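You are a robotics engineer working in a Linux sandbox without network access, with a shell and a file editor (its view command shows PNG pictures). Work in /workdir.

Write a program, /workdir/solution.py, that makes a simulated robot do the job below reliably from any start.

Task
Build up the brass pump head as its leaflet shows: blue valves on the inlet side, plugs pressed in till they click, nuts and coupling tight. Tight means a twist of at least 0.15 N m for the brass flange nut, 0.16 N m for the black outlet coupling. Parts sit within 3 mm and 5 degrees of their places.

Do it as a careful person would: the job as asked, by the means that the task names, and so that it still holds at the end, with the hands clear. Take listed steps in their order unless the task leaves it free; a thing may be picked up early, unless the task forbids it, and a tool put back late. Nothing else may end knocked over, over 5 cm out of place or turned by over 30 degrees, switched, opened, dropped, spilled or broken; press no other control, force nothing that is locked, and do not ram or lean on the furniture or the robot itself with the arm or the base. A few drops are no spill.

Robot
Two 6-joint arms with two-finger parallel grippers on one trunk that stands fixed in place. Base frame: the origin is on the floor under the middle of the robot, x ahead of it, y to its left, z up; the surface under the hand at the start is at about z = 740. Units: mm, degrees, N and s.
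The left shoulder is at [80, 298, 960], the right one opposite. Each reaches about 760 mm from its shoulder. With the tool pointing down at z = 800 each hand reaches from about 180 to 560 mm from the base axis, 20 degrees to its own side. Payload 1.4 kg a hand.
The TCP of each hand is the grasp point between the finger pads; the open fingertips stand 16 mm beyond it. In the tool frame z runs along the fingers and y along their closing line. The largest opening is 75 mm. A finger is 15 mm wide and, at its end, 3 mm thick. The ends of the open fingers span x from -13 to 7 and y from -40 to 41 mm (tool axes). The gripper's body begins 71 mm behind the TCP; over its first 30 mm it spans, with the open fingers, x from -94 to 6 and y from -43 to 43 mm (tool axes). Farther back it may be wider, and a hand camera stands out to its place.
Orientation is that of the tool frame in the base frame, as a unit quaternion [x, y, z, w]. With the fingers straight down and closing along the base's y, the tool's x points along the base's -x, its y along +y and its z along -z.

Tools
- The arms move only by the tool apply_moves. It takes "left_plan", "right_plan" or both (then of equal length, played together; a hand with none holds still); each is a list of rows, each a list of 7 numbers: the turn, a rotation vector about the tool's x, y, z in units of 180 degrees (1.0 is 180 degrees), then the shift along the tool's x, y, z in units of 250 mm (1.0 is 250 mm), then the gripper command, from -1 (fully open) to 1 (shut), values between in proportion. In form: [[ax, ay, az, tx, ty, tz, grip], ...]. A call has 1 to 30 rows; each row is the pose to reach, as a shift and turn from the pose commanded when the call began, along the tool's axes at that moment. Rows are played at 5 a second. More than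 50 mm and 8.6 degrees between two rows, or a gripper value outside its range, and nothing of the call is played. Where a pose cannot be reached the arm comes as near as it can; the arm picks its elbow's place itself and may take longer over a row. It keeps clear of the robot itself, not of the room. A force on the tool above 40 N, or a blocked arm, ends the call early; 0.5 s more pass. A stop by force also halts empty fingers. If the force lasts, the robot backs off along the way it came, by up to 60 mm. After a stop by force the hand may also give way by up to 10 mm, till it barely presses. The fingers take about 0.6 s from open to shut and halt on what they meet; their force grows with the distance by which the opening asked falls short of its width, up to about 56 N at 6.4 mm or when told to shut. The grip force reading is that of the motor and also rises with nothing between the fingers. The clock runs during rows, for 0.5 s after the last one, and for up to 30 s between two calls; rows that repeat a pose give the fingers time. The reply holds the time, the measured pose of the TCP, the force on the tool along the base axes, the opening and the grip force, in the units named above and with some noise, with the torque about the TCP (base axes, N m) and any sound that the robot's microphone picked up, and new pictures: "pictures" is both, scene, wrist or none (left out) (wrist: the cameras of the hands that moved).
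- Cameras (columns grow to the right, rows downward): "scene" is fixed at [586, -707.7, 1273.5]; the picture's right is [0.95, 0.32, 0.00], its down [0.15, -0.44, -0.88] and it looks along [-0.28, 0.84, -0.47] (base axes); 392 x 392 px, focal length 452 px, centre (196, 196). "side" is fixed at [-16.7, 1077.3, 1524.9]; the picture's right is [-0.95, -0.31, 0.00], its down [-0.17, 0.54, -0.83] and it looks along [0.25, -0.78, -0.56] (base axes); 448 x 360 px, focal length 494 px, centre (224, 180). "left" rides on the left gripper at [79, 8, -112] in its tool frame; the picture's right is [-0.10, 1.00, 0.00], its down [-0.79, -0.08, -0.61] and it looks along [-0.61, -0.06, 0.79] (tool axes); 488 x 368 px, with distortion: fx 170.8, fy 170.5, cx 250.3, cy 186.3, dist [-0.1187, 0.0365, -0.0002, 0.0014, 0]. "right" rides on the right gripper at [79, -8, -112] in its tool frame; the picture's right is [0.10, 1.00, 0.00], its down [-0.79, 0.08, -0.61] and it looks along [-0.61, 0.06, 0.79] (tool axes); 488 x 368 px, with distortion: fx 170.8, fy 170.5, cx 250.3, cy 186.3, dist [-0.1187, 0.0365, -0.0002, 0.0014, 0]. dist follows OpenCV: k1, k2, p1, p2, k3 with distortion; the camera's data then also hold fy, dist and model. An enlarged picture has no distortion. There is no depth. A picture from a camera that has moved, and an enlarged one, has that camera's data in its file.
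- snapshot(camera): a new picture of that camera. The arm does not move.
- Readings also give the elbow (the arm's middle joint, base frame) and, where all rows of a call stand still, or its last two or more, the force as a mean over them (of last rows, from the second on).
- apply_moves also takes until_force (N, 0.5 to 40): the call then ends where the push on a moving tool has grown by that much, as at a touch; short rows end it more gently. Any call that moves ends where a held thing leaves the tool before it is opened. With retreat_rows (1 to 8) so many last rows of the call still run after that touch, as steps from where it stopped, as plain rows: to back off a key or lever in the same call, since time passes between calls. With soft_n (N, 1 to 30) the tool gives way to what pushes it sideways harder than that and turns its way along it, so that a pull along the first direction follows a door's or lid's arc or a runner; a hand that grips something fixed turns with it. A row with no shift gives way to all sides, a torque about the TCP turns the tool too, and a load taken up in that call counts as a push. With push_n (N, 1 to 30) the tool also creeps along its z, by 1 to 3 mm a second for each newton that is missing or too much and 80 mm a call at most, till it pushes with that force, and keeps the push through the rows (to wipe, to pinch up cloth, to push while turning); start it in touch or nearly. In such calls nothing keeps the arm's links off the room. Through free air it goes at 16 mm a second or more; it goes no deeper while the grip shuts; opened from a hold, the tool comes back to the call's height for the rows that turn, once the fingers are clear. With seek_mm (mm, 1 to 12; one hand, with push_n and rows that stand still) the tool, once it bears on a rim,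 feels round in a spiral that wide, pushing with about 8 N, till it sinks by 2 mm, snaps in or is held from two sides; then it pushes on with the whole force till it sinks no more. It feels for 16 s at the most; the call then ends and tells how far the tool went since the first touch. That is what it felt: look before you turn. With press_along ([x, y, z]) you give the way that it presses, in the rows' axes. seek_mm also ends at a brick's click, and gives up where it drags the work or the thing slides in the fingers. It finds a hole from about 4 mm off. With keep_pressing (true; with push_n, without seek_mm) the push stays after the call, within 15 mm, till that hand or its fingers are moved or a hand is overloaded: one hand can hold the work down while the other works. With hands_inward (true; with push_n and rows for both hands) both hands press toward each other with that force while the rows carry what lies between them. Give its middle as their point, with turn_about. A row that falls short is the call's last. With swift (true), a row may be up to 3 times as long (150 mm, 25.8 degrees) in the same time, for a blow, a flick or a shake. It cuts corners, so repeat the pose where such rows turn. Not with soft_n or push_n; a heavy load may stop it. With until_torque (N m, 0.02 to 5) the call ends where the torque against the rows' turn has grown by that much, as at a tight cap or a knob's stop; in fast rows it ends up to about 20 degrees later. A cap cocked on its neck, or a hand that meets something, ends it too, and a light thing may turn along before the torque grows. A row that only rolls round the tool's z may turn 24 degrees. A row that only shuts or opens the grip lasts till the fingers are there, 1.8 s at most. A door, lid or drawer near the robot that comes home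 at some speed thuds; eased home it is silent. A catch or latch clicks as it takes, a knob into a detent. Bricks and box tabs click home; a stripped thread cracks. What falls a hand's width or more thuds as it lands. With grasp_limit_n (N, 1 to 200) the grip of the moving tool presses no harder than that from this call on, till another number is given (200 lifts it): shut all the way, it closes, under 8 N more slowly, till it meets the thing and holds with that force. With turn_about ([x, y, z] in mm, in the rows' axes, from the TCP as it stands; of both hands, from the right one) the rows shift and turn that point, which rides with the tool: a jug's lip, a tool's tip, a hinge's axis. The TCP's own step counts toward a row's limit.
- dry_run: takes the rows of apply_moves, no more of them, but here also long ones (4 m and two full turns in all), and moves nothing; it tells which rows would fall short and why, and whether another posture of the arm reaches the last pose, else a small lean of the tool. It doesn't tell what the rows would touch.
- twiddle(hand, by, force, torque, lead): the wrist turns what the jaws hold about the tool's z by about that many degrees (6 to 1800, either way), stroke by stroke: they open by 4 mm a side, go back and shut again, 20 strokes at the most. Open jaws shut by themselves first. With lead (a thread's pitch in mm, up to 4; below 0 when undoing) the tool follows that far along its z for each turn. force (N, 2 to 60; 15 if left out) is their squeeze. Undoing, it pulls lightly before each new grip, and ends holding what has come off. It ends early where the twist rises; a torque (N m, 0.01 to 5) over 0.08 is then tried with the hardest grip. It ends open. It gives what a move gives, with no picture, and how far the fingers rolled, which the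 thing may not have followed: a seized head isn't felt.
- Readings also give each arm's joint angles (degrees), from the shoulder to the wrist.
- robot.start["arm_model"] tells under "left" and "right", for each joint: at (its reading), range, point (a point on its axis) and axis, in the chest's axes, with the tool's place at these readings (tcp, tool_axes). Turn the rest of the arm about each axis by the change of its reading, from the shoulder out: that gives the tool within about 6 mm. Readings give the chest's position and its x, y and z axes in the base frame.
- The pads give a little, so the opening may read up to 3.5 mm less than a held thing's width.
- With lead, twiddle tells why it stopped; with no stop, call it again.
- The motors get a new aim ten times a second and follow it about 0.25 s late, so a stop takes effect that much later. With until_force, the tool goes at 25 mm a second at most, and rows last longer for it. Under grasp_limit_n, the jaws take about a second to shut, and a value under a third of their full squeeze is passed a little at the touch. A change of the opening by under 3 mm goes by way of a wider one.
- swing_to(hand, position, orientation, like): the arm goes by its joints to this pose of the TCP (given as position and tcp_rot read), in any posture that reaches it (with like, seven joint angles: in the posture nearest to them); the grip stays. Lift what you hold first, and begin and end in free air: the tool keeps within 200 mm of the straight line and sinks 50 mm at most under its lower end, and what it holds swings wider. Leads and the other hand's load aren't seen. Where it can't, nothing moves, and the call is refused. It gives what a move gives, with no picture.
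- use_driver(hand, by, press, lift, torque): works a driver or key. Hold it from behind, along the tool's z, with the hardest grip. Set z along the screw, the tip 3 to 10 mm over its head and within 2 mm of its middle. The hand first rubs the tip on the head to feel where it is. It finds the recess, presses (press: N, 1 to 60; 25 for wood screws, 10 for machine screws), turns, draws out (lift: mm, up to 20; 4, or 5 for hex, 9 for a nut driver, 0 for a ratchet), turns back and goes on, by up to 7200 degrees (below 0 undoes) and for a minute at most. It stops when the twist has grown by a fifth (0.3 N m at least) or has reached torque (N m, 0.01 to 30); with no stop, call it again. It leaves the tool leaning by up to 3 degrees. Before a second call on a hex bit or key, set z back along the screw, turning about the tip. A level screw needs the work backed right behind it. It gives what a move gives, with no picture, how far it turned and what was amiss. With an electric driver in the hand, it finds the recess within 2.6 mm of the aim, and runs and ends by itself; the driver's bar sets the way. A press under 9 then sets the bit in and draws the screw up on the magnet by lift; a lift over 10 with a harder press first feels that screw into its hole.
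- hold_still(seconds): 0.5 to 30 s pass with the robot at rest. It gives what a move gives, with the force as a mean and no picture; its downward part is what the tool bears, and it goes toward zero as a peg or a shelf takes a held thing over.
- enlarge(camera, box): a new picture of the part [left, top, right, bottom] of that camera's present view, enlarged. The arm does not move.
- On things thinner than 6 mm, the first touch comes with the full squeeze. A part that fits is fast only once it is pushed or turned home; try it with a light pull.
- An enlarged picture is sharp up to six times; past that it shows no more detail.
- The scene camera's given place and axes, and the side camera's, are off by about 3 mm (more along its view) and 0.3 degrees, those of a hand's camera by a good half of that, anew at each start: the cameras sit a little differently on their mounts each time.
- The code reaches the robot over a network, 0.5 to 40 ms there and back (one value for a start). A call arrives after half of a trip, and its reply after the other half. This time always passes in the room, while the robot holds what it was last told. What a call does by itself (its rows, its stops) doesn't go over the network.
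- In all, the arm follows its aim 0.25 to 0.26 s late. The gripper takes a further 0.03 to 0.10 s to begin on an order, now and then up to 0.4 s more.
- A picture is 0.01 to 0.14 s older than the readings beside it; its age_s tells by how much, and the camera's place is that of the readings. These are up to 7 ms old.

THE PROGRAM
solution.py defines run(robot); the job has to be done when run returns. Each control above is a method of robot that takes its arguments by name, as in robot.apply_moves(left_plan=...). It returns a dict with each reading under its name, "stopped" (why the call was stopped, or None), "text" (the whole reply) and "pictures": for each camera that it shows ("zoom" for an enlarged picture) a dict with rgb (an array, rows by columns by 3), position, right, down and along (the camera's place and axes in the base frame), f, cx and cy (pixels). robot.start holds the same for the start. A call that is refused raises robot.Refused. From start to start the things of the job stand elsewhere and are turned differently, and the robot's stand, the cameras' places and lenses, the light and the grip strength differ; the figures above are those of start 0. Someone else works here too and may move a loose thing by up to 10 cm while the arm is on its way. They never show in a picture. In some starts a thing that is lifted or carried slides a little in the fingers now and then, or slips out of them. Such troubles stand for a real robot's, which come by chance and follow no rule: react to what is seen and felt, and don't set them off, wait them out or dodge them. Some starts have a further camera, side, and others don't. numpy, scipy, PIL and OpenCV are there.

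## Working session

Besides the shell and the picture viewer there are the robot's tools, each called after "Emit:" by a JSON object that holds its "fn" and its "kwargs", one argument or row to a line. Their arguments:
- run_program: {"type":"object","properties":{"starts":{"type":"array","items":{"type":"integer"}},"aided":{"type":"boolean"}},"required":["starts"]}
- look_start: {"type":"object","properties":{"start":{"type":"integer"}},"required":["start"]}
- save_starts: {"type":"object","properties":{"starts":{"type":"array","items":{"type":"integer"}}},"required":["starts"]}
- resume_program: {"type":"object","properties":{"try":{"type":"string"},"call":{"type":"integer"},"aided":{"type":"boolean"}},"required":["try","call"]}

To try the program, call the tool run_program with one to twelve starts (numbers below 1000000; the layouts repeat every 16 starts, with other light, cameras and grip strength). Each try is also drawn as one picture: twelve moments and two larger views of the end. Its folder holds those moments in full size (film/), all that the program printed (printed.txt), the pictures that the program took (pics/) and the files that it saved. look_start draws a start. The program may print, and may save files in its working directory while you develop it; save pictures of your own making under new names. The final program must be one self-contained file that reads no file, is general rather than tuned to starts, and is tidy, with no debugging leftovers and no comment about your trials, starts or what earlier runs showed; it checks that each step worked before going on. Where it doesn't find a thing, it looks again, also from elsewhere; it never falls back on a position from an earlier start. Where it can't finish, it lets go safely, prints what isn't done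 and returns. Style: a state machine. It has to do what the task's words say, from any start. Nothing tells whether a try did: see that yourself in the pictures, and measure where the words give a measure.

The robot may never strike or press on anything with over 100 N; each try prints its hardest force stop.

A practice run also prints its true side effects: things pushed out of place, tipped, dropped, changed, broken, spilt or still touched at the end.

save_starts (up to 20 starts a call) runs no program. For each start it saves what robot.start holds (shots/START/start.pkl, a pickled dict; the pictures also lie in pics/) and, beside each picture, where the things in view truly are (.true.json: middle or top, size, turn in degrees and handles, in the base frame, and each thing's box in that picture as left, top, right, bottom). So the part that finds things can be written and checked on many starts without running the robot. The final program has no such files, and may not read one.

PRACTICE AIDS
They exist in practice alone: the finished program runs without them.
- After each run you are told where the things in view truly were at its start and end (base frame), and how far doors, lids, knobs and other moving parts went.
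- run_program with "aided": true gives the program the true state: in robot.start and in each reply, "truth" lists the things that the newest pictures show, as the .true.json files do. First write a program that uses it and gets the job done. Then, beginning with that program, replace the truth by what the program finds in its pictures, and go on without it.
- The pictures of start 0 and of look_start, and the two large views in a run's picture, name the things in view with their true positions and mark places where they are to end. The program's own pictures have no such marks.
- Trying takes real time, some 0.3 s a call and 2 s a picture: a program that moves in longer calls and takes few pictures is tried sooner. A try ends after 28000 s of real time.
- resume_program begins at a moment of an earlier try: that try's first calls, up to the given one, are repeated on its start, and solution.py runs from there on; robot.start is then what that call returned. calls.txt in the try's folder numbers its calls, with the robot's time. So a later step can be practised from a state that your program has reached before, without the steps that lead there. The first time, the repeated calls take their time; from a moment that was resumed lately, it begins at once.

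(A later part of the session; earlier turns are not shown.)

```bash
cd /workdir && cat src/d_arm.py src/e_room.py
```

```text
# ----------------------------------------------------------------------------------------------
# The arms. Their joints are: azimuth, shoulder, elbow, wrist pitch, wrist side and roll.
# ----------------------------------------------------------------------------------------------

AZIMUTH, SHOULDER, ELBOW, PITCH, SIDE, ROLL = range(6)
AXES = (Z, Y, Y, Y, X, Z)
LINKS = np.array([(20, 0, 0), (0, 0, 264), (-60, 0, 245), (0, 0, 74), (0, 0, 0), (44, 0, 166.3)])
LOWEST = np.array([-140, -85, 24, -87, -80, -117]) * DEG
HIGHEST = np.array([140, 115, 172, 87, 80, 117]) * DEG
FRICTION = np.array([0.3, 1.3, 0.75, 0.8, 0.7, 0.8]) * DEG    # how far an aim must lead its joint
BALANCE = np.array([0, -0.2, -0.1, -0.1, 0, 0]) * DEG         # the lead at which a joint is at ease
STIFFNESS = np.array([80, 80, 80, 10, 10, 10]) * 1000.0       # N mm for each radian of lead
OPEN = 75.0


class Mishap(Exception):
    """A step didn't go as it should."""


class Chain:
    """An arm's nominal kinematics, for one set of joint angles or a stack of them."""

    def __init__(self, foot):
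        self.foot = np.asarray(foot, float)

    def frames(self, q):
        """The tool's pose, and each joint's axis with a point on it."""
        frame, axes, points = Pose(self.foot), [], []
        for angle, axis, link in zip(np.moveaxis(q, -1, 0), AXES, LINKS):
            frame = frame @ spin(axis, angle)
            axes.append(frame.R @ axis)
            points.append(frame.p)
            frame = frame @ Pose(link)
        return frame, np.stack(axes, -2), np.stack(points, -2)

    def pose(self, q):
        return self.frames(q)[0]

    def jacobian(self, q, point=(0, 0, 0)):
        """How a point of the tool moves and the tool turns with each joint, in the base's axes."""
        tool, axes, points = self.frames(q)
        return np.r_[np.cross(axes, tool @ point - points).T, axes.T]

    def joints(self, tool):
        """The angles that give a pose; where it is too far, the elbow's is below its range."""
        wrist = tool @ -LINKS[ROLL] - self.foot
        azimuth = np.arctan2(wrist[..., 1], wrist[..., 0])
        R = spin(Z, -azimuth).R @ tool.R
        pitch = np.arctan2(R[..., 0, 2], R[..., 2, 2]) % (2 * math.pi)
        out = norm(wrist[..., :2], axis=-1) - LINKS[AZIMUTH, 0] - LINKS[PITCH, 2] * np.sin(pitch)
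        up = wrist[..., 2] - LINKS[PITCH, 2] * np.cos(pitch)
        upper, fore = norm(LINKS[SHOULDER]), norm(LINKS[ELBOW])
        bend = np.arccos(np.clip((out ** 2 + up ** 2 - upper ** 2 - fore ** 2) / (2 * upper * fore), -1, 1))
        shoulder = np.arctan2(out, up) - np.arctan2(fore * np.sin(bend), upper + fore * np.cos(bend))
        elbow = bend - math.atan2(LINKS[ELBOW, 0], LINKS[ELBOW, 2])
        return np.stack([azimuth, shoulder, elbow, pitch - shoulder - elbow,
                         -np.arcsin(np.clip(R[..., 1, 2], -1, 1)), np.arctan2(R[..., 1, 0], R[..., 1, 1])], -1)


def slack(q):
    """How far joint angles are inside their ranges."""
    return np.minimum(q - LOWEST, HIGHEST - q).min(-1)


class Calibration:
    """What lies between an arm's readings and its hand's true pose, learned by a Kalman filter.

    The state's rows are the joints' offsets, play and sag, a twist of the arm's foot, one of the
    hand, and a remainder that holds only near the posture in which it was seen.
    """

    def __init__(self, chain):
        self.chain, self.seen_at = chain, np.zeros(6)
        self.state = np.zeros((6, 6))
        self.state[1] = np.array([-0.19, -0.11, -0.03, -0.09, -0.15, -0.15]) * DEG
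        self.state[2] = np.array([0, 0.07, 0, 0.7, 0.4, 0.35]) * DEG
        self.remainder = spread(0.7, 0.2)
        self.covariance = np.diag(np.r_[
            (np.array([0.7, 0.7, 0.7, 2, 2, 3] + [0.03] * 6 + [0.01, 0.1, 0.1, 0.2, 0.2, 0.5]) * DEG) ** 2,
            np.diag(spread([7, 7, 3], 0.5)), np.diag(spread(2, 0.4)), np.diag(self.remainder)])

    def _causes(self, q, lead):
        tool, axes, points = self.chain.frames(q)
        lever = (np.cross(Z, (tool @ (-20, 0, -100))[..., None, :] - points) * axes).sum(-1) / 100
        return np.array([np.ones_like(q), np.clip(lead / FRICTION, -1, 1) + 0 * q, lever])

    def _error(self, q, lead):
        return np.einsum("c...j,cj->...j", self._causes(q, lead), self.state[:3])

    def _ends(self):
        foot = Pose(self.chain.foot)
        return foot.twisted(self.state[3]) @ foot.inv, Pose().twisted(self.state[4] + self.state[5])

    def pose(self, q, lead=0.0):
        base, hand = self._ends()
        return base @ self.chain.pose(q + self._error(q, lead)) @ hand

    def joints(self, tool):
        base, hand = self._ends()
        q = self.chain.joints(base.inv @ tool @ hand.inv)
        return q - self._error(q, 0.0)

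    def _jacobian(self, q, lead):
        tool = self.chain.pose(q)
        by_joint = np.kron(np.eye(2), tool.R.T) @ self.chain.jacobian(q)
        return np.hstack([by_joint * cause for cause in self._causes(q, lead)]
                         + [(tool.inv @ Pose(self.chain.foot)).adjoint, np.eye(6), np.eye(6)])

    def doubt(self, q, lead):
        """Moves the filter on to this posture and gives the covariance of the hand's twist."""
        keep = math.exp(-norm(q - self.seen_at) / (25 * DEG) - 0.03)
        self.seen_at = q
        self.state[5] *= keep
        self.covariance[30:] *= keep
        self.covariance[:, 30:] *= keep
        self.covariance[30:, 30:] += (1 - keep ** 2) * self.remainder
        jacobian = self._jacobian(q, lead)
        return jacobian @ self.covariance @ jacobian.T

    def learn(self, q, lead, tool, information, pull):
        """Takes in a sighting of the hand at the pose tool."""
        jacobian = self._jacobian(q, lead)
        self.covariance = np.linalg.inv(np.linalg.inv(self.covariance) + jacobian.T @ information @ jacobian)
        change = self.covariance @ jacobian.T @ (information @ self.pose(q, lead).twist_to(tool) + pull)
        self.state += change.reshape(6, 6)


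def row_counts(poses):
    """How many rows each step along a stack of poses takes at full speed."""
    steps = poses[:-1].twist_to(poses[1:])
    return np.maximum(norm(steps[:, :3], axis=1) / 48, norm(steps[:, 3:], axis=1) / (8.3 * DEG))


class Arm:
    """One arm with its gripper and camera. q holds its read joint angles, aim the commanded ones."""

    def __init__(self, robot, side):
        self.robot, self.side = robot, side
        model = robot.start["arm_model"][side]
        mirror = model["axis"][0][2]
        self.signs = np.array([mirror, 1, 1, 1, mirror, mirror])
        self.chain = Chain(np.r_[model["point"][0][:2], 0] + np.round(robot.start["chest position"]))
        self.calibration = Calibration(self.chain)
        self.lens = robot.start["pictures"][side]
        self.aim = self._angles(model["at"])
        self.mount = self.chain.pose(self.aim).inv @ camera_pose(self.lens)
        self.opening, self.heard = OPEN, ""
        self._take(robot.start)

    def _angles(self, reading):
        return (np.delete(reading, 2) - [0, 0, 0, 0, 90, 0]) * self.signs * DEG

    def _take(self, reply):
        q = self._angles(reply[self.side + "_joint angles"])
        jacobian = self.chain.jacobian(q)[:3]
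        miss = reply[self.side + "_position"] - self.chain.pose(q).p
        self.q = q + jacobian.T @ np.linalg.solve(jacobian @ jacobian.T + 200 ** 2 * np.eye(3), miss)
        self.width = reply[self.side + "_width"]
        self.force = np.array(reply[self.side + "_wrist_force"])
        self.torque = np.array(reply[self.side + "_ft_torque"])

    @property
    def tool(self):
        return self.calibration.pose(self.q, self.aim - self.q)

    def play(self, aims, opening=None, **options):
        """Sends the joints' aims as rows, with more rows where a step is too long for one."""
        self.opening = self.opening if opening is None else opening
        aims = np.r_[[self.aim], aims]
        counts = np.ceil(1.02 * row_counts(self.chain.pose(aims)) + 1e-6).astype(int)
        aims = np.concatenate([np.linspace(a, b, n + 1)[1:] for a, b, n in zip(aims, aims[1:], counts)])
        for part in np.array_split(aims, math.ceil(len(aims) / 30)):
            steps = self.chain.pose(self.aim).twist_to(self.chain.pose(part))
            rows = np.c_[steps[:, 3:] / math.pi, steps[:, :3] / 250, np.full(len(part), 1 - 2 * self.opening / OPEN)]
            reply = self.robot.apply_moves(**{self.side + "_plan": rows.tolist()}, **options)
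            self._take(reply)
            self.aim = self.q if reply["stopped"] else part[-1]
            if reply["stopped"]:
                raise Mishap(f"the {self.side} arm was stopped: {reply['stopped']}")
            if "out of reach" in reply["text"]:
                self.anchor()

    def anchor(self):
        """Sets the aim outright, so that small errors of the relative rows don't add up."""
        tool = self.chain.pose(self.aim)
        self._take(self.robot.swing_to(hand=self.side, position=tool.p.tolist(),
                                       orientation=Rotation.from_matrix(tool.R).as_quat().tolist()))

    def follow(self, path, speed=0.9, rest=0, **options):
        """Moves along joint angles, with each aim leading its joint by as much as friction needs."""
        path = np.r_[[self.q], path]
        along = np.r_[0, np.cumsum(row_counts(self.chain.pose(path)) + 1e-9)]
        count = math.ceil(along[-1] / speed) + 2
        pace = np.minimum(np.minimum(np.arange(count, 0, -1), np.arange(count) + 1), 3)
        stops = np.cumsum(pace) / pace.sum() * along[-1]
        at, way, aims = self.q, np.zeros(6), []
        for q in np.transpose([np.interp(stops, along, angles) for angles in path.T]):
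            moves = ((q - at) * way > 0) | (abs(q - at) > 0.1 * DEG)
            at, way = np.where(moves, q, at), np.where(moves, np.sign(q - at), way)
            aims.append(at + BALANCE + FRICTION * way)
        self.play(aims + aims[-1:] * rest, **options)

    def line(self, start, end):
        """The joint angles along the straight way between two poses of the tool."""
        return self.calibration.joints(start.twisted(np.outer(np.linspace(0, 1, 9)[1:], start.twist_to(end))))

    def glide(self, tool, speed=0.3, **options):
        path = self.line(self.tool, tool)
        if slack(path).min() < -1 * DEG:
            raise Mishap(f"the {self.side} arm can't reach there")
        self.follow(np.clip(path, LOWEST, HIGHEST), speed, **options)

    def grip(self, opening, **options):
        self.play([self.aim], opening, **options)

    def look(self, points, least=0.0):
        """An enlarged picture round these points, without the gripper; None if they are out of view."""
        box = picture_box(self.lens, (self.tool @ self.mount).inv @ points, least)
        if box is None:
            return None
        picture = self.robot.enlarge(camera=self.side, box=box)["pictures"]["zoom"]
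        self.q = self.chain.joints(camera_pose(picture) @ self.mount.inv)
        to_camera = self.mount.inv.adjoint
        doubt = to_camera @ self.calibration.doubt(self.q, self.aim - self.q) @ to_camera.T
        view = View(picture, self.tool @ self.mount, doubt)
        for piece in gripper_pieces(self.width + (7 if self.opening < self.width - 3 else 0)):
            view.hide(self.mount.inv @ piece, 2.0)
        return view

    def learn(self, view, fit, place):
        """Refines the calibration by the fit of a thing whose place is known."""
        to_thing = (self.mount @ fit.pose).inv.adjoint
        self.calibration.learn(self.q, self.aim - self.q, place @ (self.mount @ fit.pose).inv,
                               to_thing.T @ fit.information @ to_thing, -to_thing.T @ fit.pull)
        view.pose = self.tool @ self.mount
# ----------------------------------------------------------------------------------------------
# Keeping clear: the arm is a cloud of balls, and everything else is made of convex solids
# ----------------------------------------------------------------------------------------------

FAR = 20.0    # clearances are not measured beyond this


def ball_row(a, b, count, radius):
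    return np.c_[np.linspace(a, b, count), np.full(count, radius)]


FINGER_BALLS = np.concatenate([
    ball_row((7 - r, r, z), (back + r, r, z), count, r)
    for z, back, r, count in ((14.5, -8, 1.5, 4), (10.5, -12, 1.8, 5), (6, -17, 2.3, 5), (1, -22, 2.7, 5),
                              (-5, -28, 3.2, 6), (-12, -35, 4, 6), (-21, -45, 5.2, 6), (-32, -58, 7, 6),
                              (-45, -74, 9.5, 6), (-62, -96, 12, 6))])
HAND_BALLS = np.concatenate(
    [ball_row((-7, y, -85), (-81, y, -85), 4, 16) for y in (-30, 0, 30)]
    + [ball_row((-44, 0, -115), (-44, 0, -180), 3, 34), ball_row((0, 0, -122), (66, 0, -126), 5, 10),
       ball_row((88, -6, -126), (88, 6, -126), 2, 15)])


def arm_balls(arm, q, width, load=None):
    """Centres for each of a stack of postures, and radii; load has more balls in the tool's frame."""
    fingers = [(FINGER_BALLS + [0, width / 2, 0, 0]) * [1, side, 1, 1] for side in (-1, 1)]
    hand = np.concatenate(fingers + [HAND_BALLS] + ([] if load is None else [load]))
    _, axes, points = arm.chain.frames(q)
    links = np.concatenate([np.linspace(points[:, ELBOW], points[:, PITCH], 6, axis=1),
                            (points[:, SIDE] - 52 * axes[:, SIDE])[:, None]], 1)
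    return np.concatenate([arm.calibration.pose(q) @ hand[:, :3], links], 1), np.r_[hand[:, 3], [42] * 7]


class Obstacles:
    """Shapes at their places."""

    def __init__(self, things):
        normals = [shape.normals @ pose.R.T for shape, pose in things]
        self.offsets = np.concatenate([shape.offsets + n @ pose.p for (shape, pose), n in zip(things, normals)])
        self.normals = np.concatenate(normals)
        corners = [pose @ solid.corners for shape, pose in things for solid in shape.solids]
        self.low, self.high = np.array([c.min(0) for c in corners]), np.array([c.max(0) for c in corners])

    def clearance(self, centres, radii):
        """The least gap of each cloud of balls in a stack."""
        gaps = np.full(centres.shape[:2], FAR)
        reach = (radii + FAR)[:, None]
        low, high = centres - reach, centres + reach
        near = ((low.min(1)[:, None] < self.high) & (high.max(1)[:, None] > self.low)).all(2)
        for k in np.flatnonzero(near.any(0)):
            clouds = np.flatnonzero(near[:, k])
            cloud, ball = np.nonzero(((low[clouds] < self.high[k]) & (high[clouds] > self.low[k])).all(2))
            at = clouds[cloud], ball
            gap = (centres[at] @ self.normals[k].T - self.offsets[k]).max(1) - radii[ball]
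            gaps[at] = np.minimum(gaps[at], gap)
        return gaps.min(1)
```

```bash
cd /workdir && cat exp/x0.py exp/x1.py exp/x2.py tools/hook.py tools/build.py
```

```text
MAT_Z=740.
def ball(c,r): return np.asarray(c)+r*np.r_[ring(8),[Z,-Z],ring(8)*.7+.7*Z,ring(8)*.7-.7*Z]
def zoom(robot,cam,c,r):
    lens=robot.start['pictures'][cam]
    return robot.enlarge(camera=cam,box=picture_box(lens,camera_pose(lens).inv@ball(c,r)))['pictures']['zoom']
def toolpose(p,az,tilt=0): return Pose(p,turn(Z*az*DEG)@turn(Y*(180-tilt)*DEG))
def sight(A,shape,H,pts=None):
    v=A.look(H@shape.corners if pts is None else pts)
    prior,cov=v.expect(H,spread(.05,.02)); st=prior
    if np.sqrt(np.diag(cov)[:3]).max()>2.5: st=fit_colours(v,shape,prior,cov)[0]
    f=fit_edges(v,shape,st,prior,cov); t0=A.tool
    if f.support>.5: A.learn(v,f,H)
    note('sight',f.support,f.count,A.tool.p-t0.p); return v
def close_look(A,shape,place,cov):
    v=A.look(ball(place@shape.middle,shape.radius+2.5*np.sqrt(cov[0,0])+5),70)
    prior,cov=v.expect(place,cov); st,sc=fit_colours(v,shape,prior,cov); f=fit_edges(v,shape,st,prior,cov)
    note('look',sc,f.support,f.count,(v.pose@f.pose).p,np.degrees((v.pose@f.pose).tilt)); return v.pose@f.pose
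def in_hand(A,shape,held):
    v=A.look(ball((A.tool@held)@shape.middle,shape.radius+8),70)
    prior=A.mount.inv@held; T=(held.inv@Pose((0,0,12))).adjoint; cov=T@spread([2,1.2,2],[1.5,4,2])@T.T
    st,sc=fit_colours(v,shape,prior,cov); f=max([fit_edges(v,shape,x,prior,cov) for x in(st,prior)],key=lambda f:f.support); h=A.mount@f.pose
    note('inhand',sc,f.support,f.count,h.p,h.p-held.p,np.degrees(np.cross(held.up,h.up)),twdeg(np.sqrt(np.diag(np.linalg.inv(f.information+np.linalg.inv(cov)))))); return h
def state(A,tag,goal=None):
    note(tag,'p',A.tool.p,'' if goal is None else ('err',A.tool.p-goal.p),'lead',np.degrees(A.aim-A.q),'F',A.force,'T',A.torque,'w',A.width)
def landing(A,point,target):
    J=A.chain.jacobian(A.q,point)[:3]; P=np.eye(3)-np.outer(J[:,SHOULDER],Z)/J[2,SHOULDER]
    return (P@(A.tool@point-target))[:2],(P@J)[:2],(A.tool@point-target)[2]
def trim(A,point,target,tol=.8):
    for k in range(3):
        e,J,h=landing(A,point,target); note('  trim',e,h)
        if norm(e)<tol: break
        d=np.zeros(6); d[3:5]=-np.linalg.solve(J[:,3:5],e); d[abs(d)*norm(J,axis=0)<tol*.5]=0
        q=A.q; aim=A.q+d+BALANCE+FRICTION*np.sign(d)
        aim=np.where(d==0,A.q+BALANCE+np.clip(A.aim-A.q-BALANCE,-.6*FRICTION,.6*FRICTION),aim)
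        A.play([aim]*3)
def drop(A,point,depth,n=4):
    J=A.chain.jacobian(A.q,point); a=A.q+BALANCE+np.clip(A.aim-A.q-BALANCE,-.6*FRICTION,.6*FRICTION); a[1]=A.q[1]+BALANCE[1]+FRICTION[1]
    b=a.copy(); b[1]-=depth/J[2,1]; A.play(np.linspace(a,b,n))
def go(A,T,speed=.9): A.follow([A.calibration.joints(T)],speed,rest=1)
def pick(A,shape,c,tip,width,tilt=0,az=None):
    d=np.r_[c,0]-A.chain.foot; az=np.degrees(np.arctan2(d[1],d[0])) if az is None else az
    G=toolpose((0,0,tip+7*math.sin(tilt*DEG)+5*math.cos(tilt*DEG)),az,tilt)@Pose((0,0,-11)); P=Pose([*c,MAT_Z])
    A.opening=width+25; go(A,(P@G).shifted(110*Z)); A.glide((P@G).shifted(35*Z),.6,rest=1); state(A,'over',(P@G).shifted(35*Z))
    P=close_look(A,shape,P,spread([5,5,.3],[.1,.1,20 if shape is NUT else 1]))
    if shape is NUT: G=spin(Z,wrap(P.yaw-az*DEG,60*DEG))@G
    T=Pose(P.p)@G
    A.glide(T,.15,rest=1); state(A,'down',T); held=A.tool.inv@P
    A.grip(0); state(A,'shut'); A.glide(T.shifted(30*Z),.3); held=in_hand(A,shape,held.shifted(-Y*held.p[1]));  A.glide(T.shifted(120*Z),.6)
    return held
def hover(A,shape,H,held,target,az,h=6):
    T=Pose(target)@held.inv; T=Pose(target)@spin(Z,az*DEG-np.arctan2(-T.R[0,1],T.R[1,1]))@held.inv
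    go(A,T.shifted(60*Z)); sight(A,shape,H); A.glide(T.shifted(h*Z),.2,rest=1); state(A,'hover',T.shifted(h*Z))
    for k in range(2):
        sight(A,shape,H,ball(target,65)); trim(A,held.p,target)
    return T
def push(A,point,F,n=4,q=None):
    q=A.q if q is None else q
    tau=A.chain.jacobian(q,point)[:3].T@(-Z*F); A.play(np.linspace(A.aim,q+BALANCE+tau/STIFFNESS+FRICTION*[0,1,0,0,0,0],n+1)[1:])
def setup(robot,side):
    L,R=Arm(robot,'left'),Arm(robot,'right')
    v=View(zoom(robot,'scene',(405,-30,770),190)); pr,cov=v.expect(Pose((405,-17,MAT_Z)),spread([15,15,.1],[.05,.05,10]))
    f=fit_edges(v,HEAD,fit_colours(v,HEAD,pr,cov)[0],pr,cov); H=v.pose@f.pose; H=Pose([*H.p[:2],MAT_Z],turn(Z*H.yaw)); note('head',f.support,H.p)
    go(R,toolpose((260,-450,1000),-35)); go(L,toolpose((260,450,1000),35))
    for A,s in((L,1),(R,-1)):
        if A.side not in side: continue
        for p,az,t in [((330,s*200,950),-s*40,0),((430,s*60,920),-s*10,20),((380,0,900),-s*70,0)]:
            go(A,toolpose(p,az,t)); sight(A,HEAD,H)
        if len(side)>1: go(A,toolpose((260,s*450,1000),s*35))
    return L,R,H
MAT_Z=740.
def ball(c,r): return np.asarray(c)+r*np.r_[ring(8),[Z,-Z],ring(8)*.7+.7*Z,ring(8)*.7-.7*Z]
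def zoom(robot,cam,c,r):
    lens=robot.start['pictures'][cam]
    return robot.enlarge(camera=cam,box=picture_box(lens,camera_pose(lens).inv@ball(c,r)))['pictures']['zoom']
def toolpose(p,az,tilt=0): return Pose(p,turn(Z*az*DEG)@turn(Y*(180-tilt)*DEG))
def sight(A,shape,H,pts=None):
    v=A.look(H@shape.corners if pts is None else pts)
    prior,cov=v.expect(H,spread(.05,.02)); st=prior
    if np.sqrt(np.diag(cov)[:3]).max()>2.5: st=fit_colours(v,shape,prior,cov)[0]
    f=fit_edges(v,shape,st,prior,cov); t0=A.tool
    if f.support>.5: A.learn(v,f,H)
    note('sight',f.support,f.count,A.tool.p-t0.p); return v
def close_look(A,shape,place,cov):
    v=A.look(ball(place@shape.middle,shape.radius+2.5*np.sqrt(cov[0,0])+5),70)
    prior,cov=v.expect(place,cov); st,sc=fit_colours(v,shape,prior,cov); f=fit_edges(v,shape,st,prior,cov)
    note('look',sc,f.support,f.count,(v.pose@f.pose).p,np.degrees((v.pose@f.pose).tilt)); return v.pose@f.pose
def in_hand(A,shape,held):
    v=A.look(ball((A.tool@held)@shape.middle,shape.radius+8),70)
    prior=A.mount.inv@held; T=(held.inv@Pose((0,0,12))).adjoint; cov=T@spread([2,1.2,2],[1.5,4,2])@T.T
    st,sc=fit_colours(v,shape,prior,cov); f=fit_edges(v,shape,st,prior,cov); h=A.mount@f.pose
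    note('inhand',sc,f.support,f.count,h.p,h.p-held.p,np.degrees(np.cross(held.up,h.up)),twdeg(np.sqrt(np.diag(np.linalg.inv(f.information+np.linalg.inv(cov)))))); return h
def state(A,tag,goal=None):
    note(tag,'p',A.tool.p,'' if goal is None else ('err',A.tool.p-goal.p),'lead',np.degrees(A.aim-A.q),'F',A.force,'T',A.torque,'w',A.width)
def landing(A,point,target):
    J=A.chain.jacobian(A.q,point)[:3]; P=np.eye(3)-np.outer(J[:,SHOULDER],Z)/J[2,SHOULDER]
    return (P@(A.tool@point-target))[:2],(P@J)[:2],(A.tool@point-target)[2]
def trim(A,point,target,tol=.4):
    for k in range(6):
        e,J,h=landing(A,point,target); note('  trim',e,h,'lead',np.degrees(A.aim-A.q))
        if norm(e)<tol: break
        d=np.zeros(6); d[3:5]=-np.linalg.solve(J[:,3:5],e); d[abs(d)*norm(J,axis=0)<tol*.5]=0
        q=A.q; aim=A.q+d+BALANCE+FRICTION*np.sign(d)
        aim=np.where(d==0,A.q+BALANCE+np.clip(A.aim-A.q-BALANCE,-.6*FRICTION,.6*FRICTION),aim)
        A.play([aim]*3); note('     want',np.degrees(d),'got',np.degrees(A.q-q))
def drop(A,point,depth,n=4):
    J=A.chain.jacobian(A.q,point); a=A.q+BALANCE+np.clip(A.aim-A.q-BALANCE,-.6*FRICTION,.6*FRICTION); a[1]=A.q[1]+BALANCE[1]+FRICTION[1]
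    b=a.copy(); b[1]-=depth/J[2,1]; A.play(np.linspace(a,b,n))
def go(A,T,speed=.9): A.follow([A.calibration.joints(T)],speed,rest=1)
def pick(A,shape,c,tip,width,tilt=0,az=None):
    d=np.r_[c,0]-A.chain.foot; az=np.degrees(np.arctan2(d[1],d[0])) if az is None else az
    G=toolpose((0,0,tip+7*math.sin(tilt*DEG)+5*math.cos(tilt*DEG)),az,tilt)@Pose((0,0,-11)); P=Pose([*c,MAT_Z])
    A.opening=width+25; go(A,(P@G).shifted(110*Z)); A.glide((P@G).shifted(35*Z),.6,rest=1); state(A,'over',(P@G).shifted(35*Z))
    P=close_look(A,shape,P,spread([5,5,.3],[.1,.1,20 if shape is NUT else 1]))
    if shape is NUT: G=spin(Z,wrap(P.yaw-az*DEG,60*DEG))@G
    T=Pose(P.p)@G
    A.glide(T,.15,rest=1); state(A,'down',T); held=A.tool.inv@P
    A.grip(0); state(A,'shut'); A.glide(T.shifted(30*Z),.3); held=in_hand(A,shape,held.shifted(-Y*held.p[1]));  A.glide(T.shifted(120*Z),.6)
    return held
def hover(A,shape,H,held,target,az,h=6):
    T=Pose(target)@held.inv; T=Pose(target)@spin(Z,az*DEG-np.arctan2(-T.R[0,1],T.R[1,1]))@held.inv
    go(A,T.shifted(60*Z)); sight(A,shape,H); A.glide(T.shifted(h*Z),.2,rest=1); state(A,'hover',T.shifted(h*Z))
    for k in range(2):
        sight(A,shape,H,ball(target,65)); trim(A,held.p,target)
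    return T
def push(A,point,F,n=4,q=None):
    q=A.q if q is None else q
    tau=A.chain.jacobian(q,point)[:3].T@(-Z*F); A.play(np.linspace(A.aim,q+BALANCE+tau/STIFFNESS+FRICTION*[0,1,0,0,0,0],n+1)[1:])
def setup(robot,side):
    L,R=Arm(robot,'left'),Arm(robot,'right')
    v=View(zoom(robot,'scene',(405,-30,770),190)); pr,cov=v.expect(Pose((405,-17,MAT_Z)),spread([15,15,.1],[.05,.05,10]))
    f=fit_edges(v,HEAD,fit_colours(v,HEAD,pr,cov)[0],pr,cov); H=v.pose@f.pose; H=Pose([*H.p[:2],MAT_Z],turn(Z*H.yaw)); note('head',f.support,H.p)
    go(R,toolpose((260,-450,1000),-35)); go(L,toolpose((260,450,1000),35))
    for A,s in((L,1),(R,-1)):
        if A.side not in side: continue
        for p,az,t in [((330,s*200,950),-s*40,0),((430,s*60,920),-s*10,20),((380,0,900),-s*70,0)]:
            go(A,toolpose(p,az,t)); sight(A,HEAD,H)
        if len(side)>1: go(A,toolpose((260,s*450,1000),s*35))
    return L,R,H
def run(robot):
    A,R,H=setup(robot,['left'])
    for (c,c2,py,tilt) in [((378,236),(440,140),43,0),((466,219),(447,271),0,30)]:
        held=pick(A,BLUE_VALVE,c,17,14,tilt); target=H@(-27,py,56)
        T=hover(A,HEAD,H,held,target,-30); zoom(robot,'scene',target,45)
        drop(A,held.p,landing(A,held.p,target)[2]+5); state(A,'drop'); note(A.tool@held.p-target); zoom(robot,'scene',target,45)
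        A.glide(T.shifted(-14*Z),.1); state(A,'in'); note(A.tool@held.p-target); zoom(robot,'scene',target,45)
        A.grip(28); A.glide(T.shifted(30*Z),.3); A.look(ball(target,35)); zoom(robot,'scene',target,45); A.glide(T.shifted(90*Z),.6)
        held=pick(A,PLUG,c2,11,28,tilt)
        T=hover(A,HEAD,H,held,target,-60); zoom(robot,'scene',target,45)
        drop(A,held.p,landing(A,held.p,target)[2]+5); state(A,'drop'); note(A.tool@held.p-target); zoom(robot,'scene',target,45)
        for F in (3,6,10,14,18,22,26,30):
            push(A,held.p,F); state(A,f'push {F}'); note(A.tool@held.p-target,np.degrees((A.tool@held).up))
        zoom(robot,'scene',target,45); push(A,held.p,0); state(A,'relax')
        A.grip(38); A.glide(T.shifted(30*Z),.3); A.look(ball(target,35)); zoom(robot,'scene',target,45); A.glide(T.shifted(90*Z),.6)
    note(robot.dry_run(left_plan=[[0,0,0,0,0,0,0],[0,0,0,-2,0,0,0]])['text'])
    state(A,'before anchor'); A.anchor(); state(A,'anchored')
MAT_Z=740.
def ball(c,r): return np.asarray(c)+r*np.r_[ring(8),[Z,-Z],ring(8)*.7+.7*Z,ring(8)*.7-.7*Z]
def zoom(robot,cam,c,r):
    lens=robot.start['pictures'][cam]
    return robot.enlarge(camera=cam,box=picture_box(lens,camera_pose(lens).inv@ball(c,r)))['pictures']['zoom']
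def toolpose(p,az,tilt=0): return Pose(p,turn(Z*az*DEG)@turn(Y*(180-tilt)*DEG))
def sight(A,shape,H,pts=None):
    v=A.look(H@shape.corners if pts is None else pts)
    prior,cov=v.expect(H,spread(.05,.02)); st=prior
    if np.sqrt(np.diag(cov)[:3]).max()>2.5: st=fit_colours(v,shape,prior,cov)[0]
    f=fit_edges(v,shape,st,prior,cov); t0=A.tool
    if f.support>.5: A.learn(v,f,H)
    note('sight',f.support,f.count,A.tool.p-t0.p); return v
def close_look(A,shape,place,cov):
    v=A.look(ball(place@shape.middle,shape.radius+2.5*np.sqrt(cov[0,0])+5),70)
    prior,cov=v.expect(place,cov); st,sc=fit_colours(v,shape,prior,cov); f=fit_edges(v,shape,st,prior,cov)
    note('look',sc,f.support,f.count,(v.pose@f.pose).p,np.degrees((v.pose@f.pose).tilt)); return v.pose@f.pose
def in_hand(A,shape,held):
    v=A.look(ball((A.tool@held)@shape.middle,shape.radius+8),70)
    prior=A.mount.inv@held; T=(held.inv@Pose((0,0,12))).adjoint; cov=T@spread([2,1.2,2],[1.5,4,2])@T.T
    st,sc=fit_colours(v,shape,prior,cov); f=max([fit_edges(v,shape,x,prior,cov) for x in(st,prior)],key=lambda f:f.support); h=A.mount@f.pose
    note('inhand',sc,f.support,f.count,h.p,h.p-held.p,np.degrees(np.cross(held.up,h.up)),twdeg(np.sqrt(np.diag(np.linalg.inv(f.information+np.linalg.inv(cov)))))); return h
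def state(A,tag,goal=None):
    note(tag,'p',A.tool.p,'' if goal is None else ('err',A.tool.p-goal.p),'lead',np.degrees(A.aim-A.q),'F',A.force,'T',A.torque,'w',A.width)
def landing(A,point,target):
    J=A.chain.jacobian(A.q,point)[:3]; P=np.eye(3)-np.outer(J[:,SHOULDER],Z)/J[2,SHOULDER]
    return (P@(A.tool@point-target))[:2],(P@J)[:2],(A.tool@point-target)[2]
def trim(A,point,target,tol=.8):
    for k in range(3):
        e,J,h=landing(A,point,target); note('  trim',e,h)
        if norm(e)<tol: break
        d=np.zeros(6); d[3:5]=-np.linalg.solve(J[:,3:5],e); d[abs(d)*norm(J,axis=0)<tol*.5]=0
        q=A.q; aim=A.q+d+BALANCE+FRICTION*np.sign(d)
        aim=np.where(d==0,A.q+BALANCE+np.clip(A.aim-A.q-BALANCE,-.6*FRICTION,.6*FRICTION),aim)
        A.play([aim]*3)
def drop(A,point,depth,n=4):
    J=A.chain.jacobian(A.q,point); a=A.q+BALANCE+np.clip(A.aim-A.q-BALANCE,-.6*FRICTION,.6*FRICTION); a[1]=A.q[1]+BALANCE[1]+FRICTION[1]
    b=a.copy(); b[1]-=depth/J[2,1]; A.play(np.linspace(a,b,n))
def go(A,T,speed=.9): A.follow([A.calibration.joints(T)],speed,rest=1)
def pick(A,shape,c,tip,width,tilt=0,az=None):
    d=np.r_[c,0]-A.chain.foot; az=np.degrees(np.arctan2(d[1],d[0])) if az is None else az
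    G=toolpose((0,0,tip+7*math.sin(tilt*DEG)+5*math.cos(tilt*DEG)),az,tilt)@Pose((0,0,-11)); P=Pose([*c,MAT_Z])
    A.opening=width+25; go(A,(P@G).shifted(110*Z)); A.glide((P@G).shifted(35*Z),.6,rest=1); state(A,'over',(P@G).shifted(35*Z))
    P=close_look(A,shape,P,spread([5,5,.3],[.1,.1,20 if shape is NUT else 1]))
    if shape is NUT: G=spin(Z,wrap(P.yaw-az*DEG,60*DEG))@G
    T=Pose(P.p)@G
    A.glide(T,.15,rest=1); state(A,'down',T); held=A.tool.inv@P
    A.grip(0); state(A,'shut'); A.glide(T.shifted(30*Z),.3); held=in_hand(A,shape,held.shifted(-Y*held.p[1]));  A.glide(T.shifted(120*Z),.6)
    return held
def hover(A,shape,H,held,target,az,h=6):
    T=Pose(target)@held.inv; T=Pose(target)@spin(Z,az*DEG-np.arctan2(-T.R[0,1],T.R[1,1]))@held.inv
    go(A,T.shifted(60*Z)); sight(A,shape,H); A.glide(T.shifted(h*Z),.2,rest=1); state(A,'hover',T.shifted(h*Z))
    for k in range(2):
        sight(A,shape,H,ball(target,65)); trim(A,held.p,target)
    return T
def push(A,point,F,n=4,q=None):
    q=A.q if q is None else q
    tau=A.chain.jacobian(q,point)[:3].T@(-Z*F); A.play(np.linspace(A.aim,q+BALANCE+tau/STIFFNESS+FRICTION*[0,1,0,0,0,0],n+1)[1:])
def setup(robot,side):
    L,R=Arm(robot,'left'),Arm(robot,'right')
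    v=View(zoom(robot,'scene',(405,-30,770),190)); pr,cov=v.expect(Pose((405,-17,MAT_Z)),spread([15,15,.1],[.05,.05,10]))
    f=fit_edges(v,HEAD,fit_colours(v,HEAD,pr,cov)[0],pr,cov); H=v.pose@f.pose; H=Pose([*H.p[:2],MAT_Z],turn(Z*H.yaw)); note('head',f.support,H.p)
    go(R,toolpose((260,-450,1000),-35)); go(L,toolpose((260,450,1000),35))
    for A,s in((L,1),(R,-1)):
        if A.side not in side: continue
        for p,az,t in [((330,s*200,950),-s*40,0),((430,s*60,920),-s*10,20),((380,0,900),-s*70,0)]:
            go(A,toolpose(p,az,t)); sight(A,HEAD,H)
        if len(side)>1: go(A,toolpose((260,s*450,1000),s*35))
    return L,R,H

def relax(A): A.play([A.q+BALANCE]*2)
def stroke(A,target,ang,F,point):
    T=A.tool; n=math.ceil(abs(ang)/7.5); P=Pose(target)@spin(Z,-np.linspace(0,ang,n+1)*DEG)@Pose(-target)@T
    q=A.calibration.joints(P); d=np.gradient(q,axis=0)
    aims=[qq+BALANCE+FRICTION*np.clip(dd/(.15*DEG),-1,1)*[1,0,1,1,1,1]+FRICTION*[0,1,0,0,0,0]+A.chain.jacobian(qq,point)[:3].T@(-Z*F)/STIFFNESS for qq,dd in zip(q,d)]
    A.play(aims+aims[-1:])
def tw(A,robot,held,target,**kw):
    r=robot.twiddle(hand=A.side,**kw); A._take(r); A.aim=A.q; state(A,'twiddled'); note(A.tool@held.p-target,np.degrees(A.q)); zoom(robot,'scene',target,45); return r
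def run(robot):
    L,A,H=setup(robot,['right'])
    held=pick(A,JETTER,(373,-221),16,16); target=H@(*OUTLET,76)
    T=hover(A,HEAD,H,held,target,20)
    drop(A,held.p,landing(A,held.p,target)[2]+5); state(A,'drop'); note(A.tool@held.p-target)
    A.glide(T.shifted(-13*Z),.1); state(A,'in'); note(A.tool@held.p-target); zoom(robot,'scene',target,45)
    A.grip(28); A.glide(T.shifted(30*Z),.3); A.look(ball(target,35)); zoom(robot,'scene',target,45); A.glide(T.shifted(90*Z),.6)
    for shape,c,tip,w,target,tilt in ((NUT,(314,-221),4.5,19,H@(-27,-76,89),0),(COUPLING,(548,-313),12,36,H@(*OUTLET,76),6)):
        held=pick(A,shape,c,tip,w,tilt)
        T=hover(A,HEAD,H,held,target,110); zoom(robot,'scene',target,45)
        drop(A,held.p,landing(A,held.p,target)[2]+5); state(A,'drop'); note(A.tool@held.p-target); zoom(robot,'scene',target,45)
        for F in (2,4): push(A,held.p,F); state(A,f'push {F}'); note(A.tool@held.p-target,np.degrees((A.tool@held).up))
        for k in range(3):
            stroke(A,target,60,3,held.p); state(A,'stroke'); note(A.tool@held.p-target,np.degrees((A.tool@held).up)); zoom(robot,'scene',target,45)
        relax(A); A.grip(w+10); zoom(robot,'scene',target,45)
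        for k in range(3): tw(A,robot,held,target,by=360,force=30,torque=.25,lead=1.5)
        A.opening=w+10; A.glide(A.tool.shifted(50*Z)); A.anchor(); A.look(ball(target,35)); A.glide(A.tool.shifted(40*Z))
# ---- development hook (not in the final program)
import pickle, time, traceback
np.set_printoptions(precision=2, suppress=True, linewidth=200)
LOG=[]; FITS=[]; NOTES=[]; STATE=dict(t=0)
def note(*a):
    NOTES.append(f"[{len(LOG)} {STATE['t']:.0f}s] "+' '.join(f'{x:.2f}' if isinstance(x,(float,np.floating)) else str(x) for x in a))
def twdeg(t): return np.r_[t[:3],np.degrees(t[3:])]
class Rec:
    def __init__(s, robot): s.r=robot; s.start=robot.start; s.Refused=robot.Refused
    def __getattr__(s, name):
        def f(**kw):
            t0=time.time(); rep=getattr(s.r,name)(**kw)
            d={k:v for k,v in rep.items() if k!='pictures'}; STATE['t']=rep.get('t',STATE['t'])
            d['pictures']={c:{a:b for a,b in p.items() if a!='rgb'} for c,p in rep.get('pictures',{}).items()}
            LOG.append(dict(n=len(LOG)+1,name=name,kw=kw,rep=d,dt=time.time()-t0))
            extra=[l for l in rep['text'].split('\n') if not l.startswith(('t:','left_','right_','chest','left joints allow','right joints allow'))]
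            if extra and name!='enlarge': note('   >>',name,' | '.join(extra))
            return rep
        return f
_View_init=View.__init__
def _vi(s,*a,**k): _View_init(s,*a,**k); s.n=len(LOG)
View.__init__=_vi
_fit_edges=fit_edges
def fit_edges(view,shape,start,prior,covariance,*a,**k):
    f=_fit_edges(view,shape,start,prior,covariance,*a,**k)
    name=next((n for n,v in globals().items() if v is shape),'shape')
    FITS.append(dict(n=view.n,name=name,pix=visible_edges(view,shape,f.pose)[1].astype(np.float32),support=f.support,count=f.count,pose=(f.pose.p,f.pose.R),prior=(prior.p,prior.R),cov=covariance,cam=(view.pose.p,view.pose.R),hidden=cv2.imencode('.png',view.hidden)[1]))
    return f
fit_edges.__defaults__=None
_run=run
def run(robot):
    robot=Rec(robot); t0=time.time(); c0=time.process_time()
    try: _run(robot)
    except BaseException: print(traceback.format_exc()[-1500:]); note(traceback.format_exc())
    finally:
        st={k:v for k,v in robot.start.items() if k!='pictures'}
        pickle.dump((st,LOG,FITS),open('log.pkl','wb')); open('notes.txt','w').write('\n'.join(NOTES)+'\n')
        print(f"calls {len(LOG)} sim {STATE['t']:.0f} real {time.time()-t0:.0f} cpu {time.process_time()-c0:.0f}")
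"""python3 tools/build.py [final | exp/foo.py]  -> solution.py"""
import sys,glob
arg=sys.argv[1] if len(sys.argv)>1 else 'dev'
files=sorted(glob.glob('/workdir/src/[a-z]_*.py'))
if arg.endswith('.py'): files.append(arg)
if arg!='final': files.append('/workdir/tools/hook.py')
open('/workdir/solution.py','w').write('\n\n\n'.join(open(f).read().strip('\n') for f in files)+'\n')
compile(open('/workdir/solution.py').read(),'solution.py','exec'); print('built',arg,sum(1 for _ in open('/workdir/solution.py')))
```

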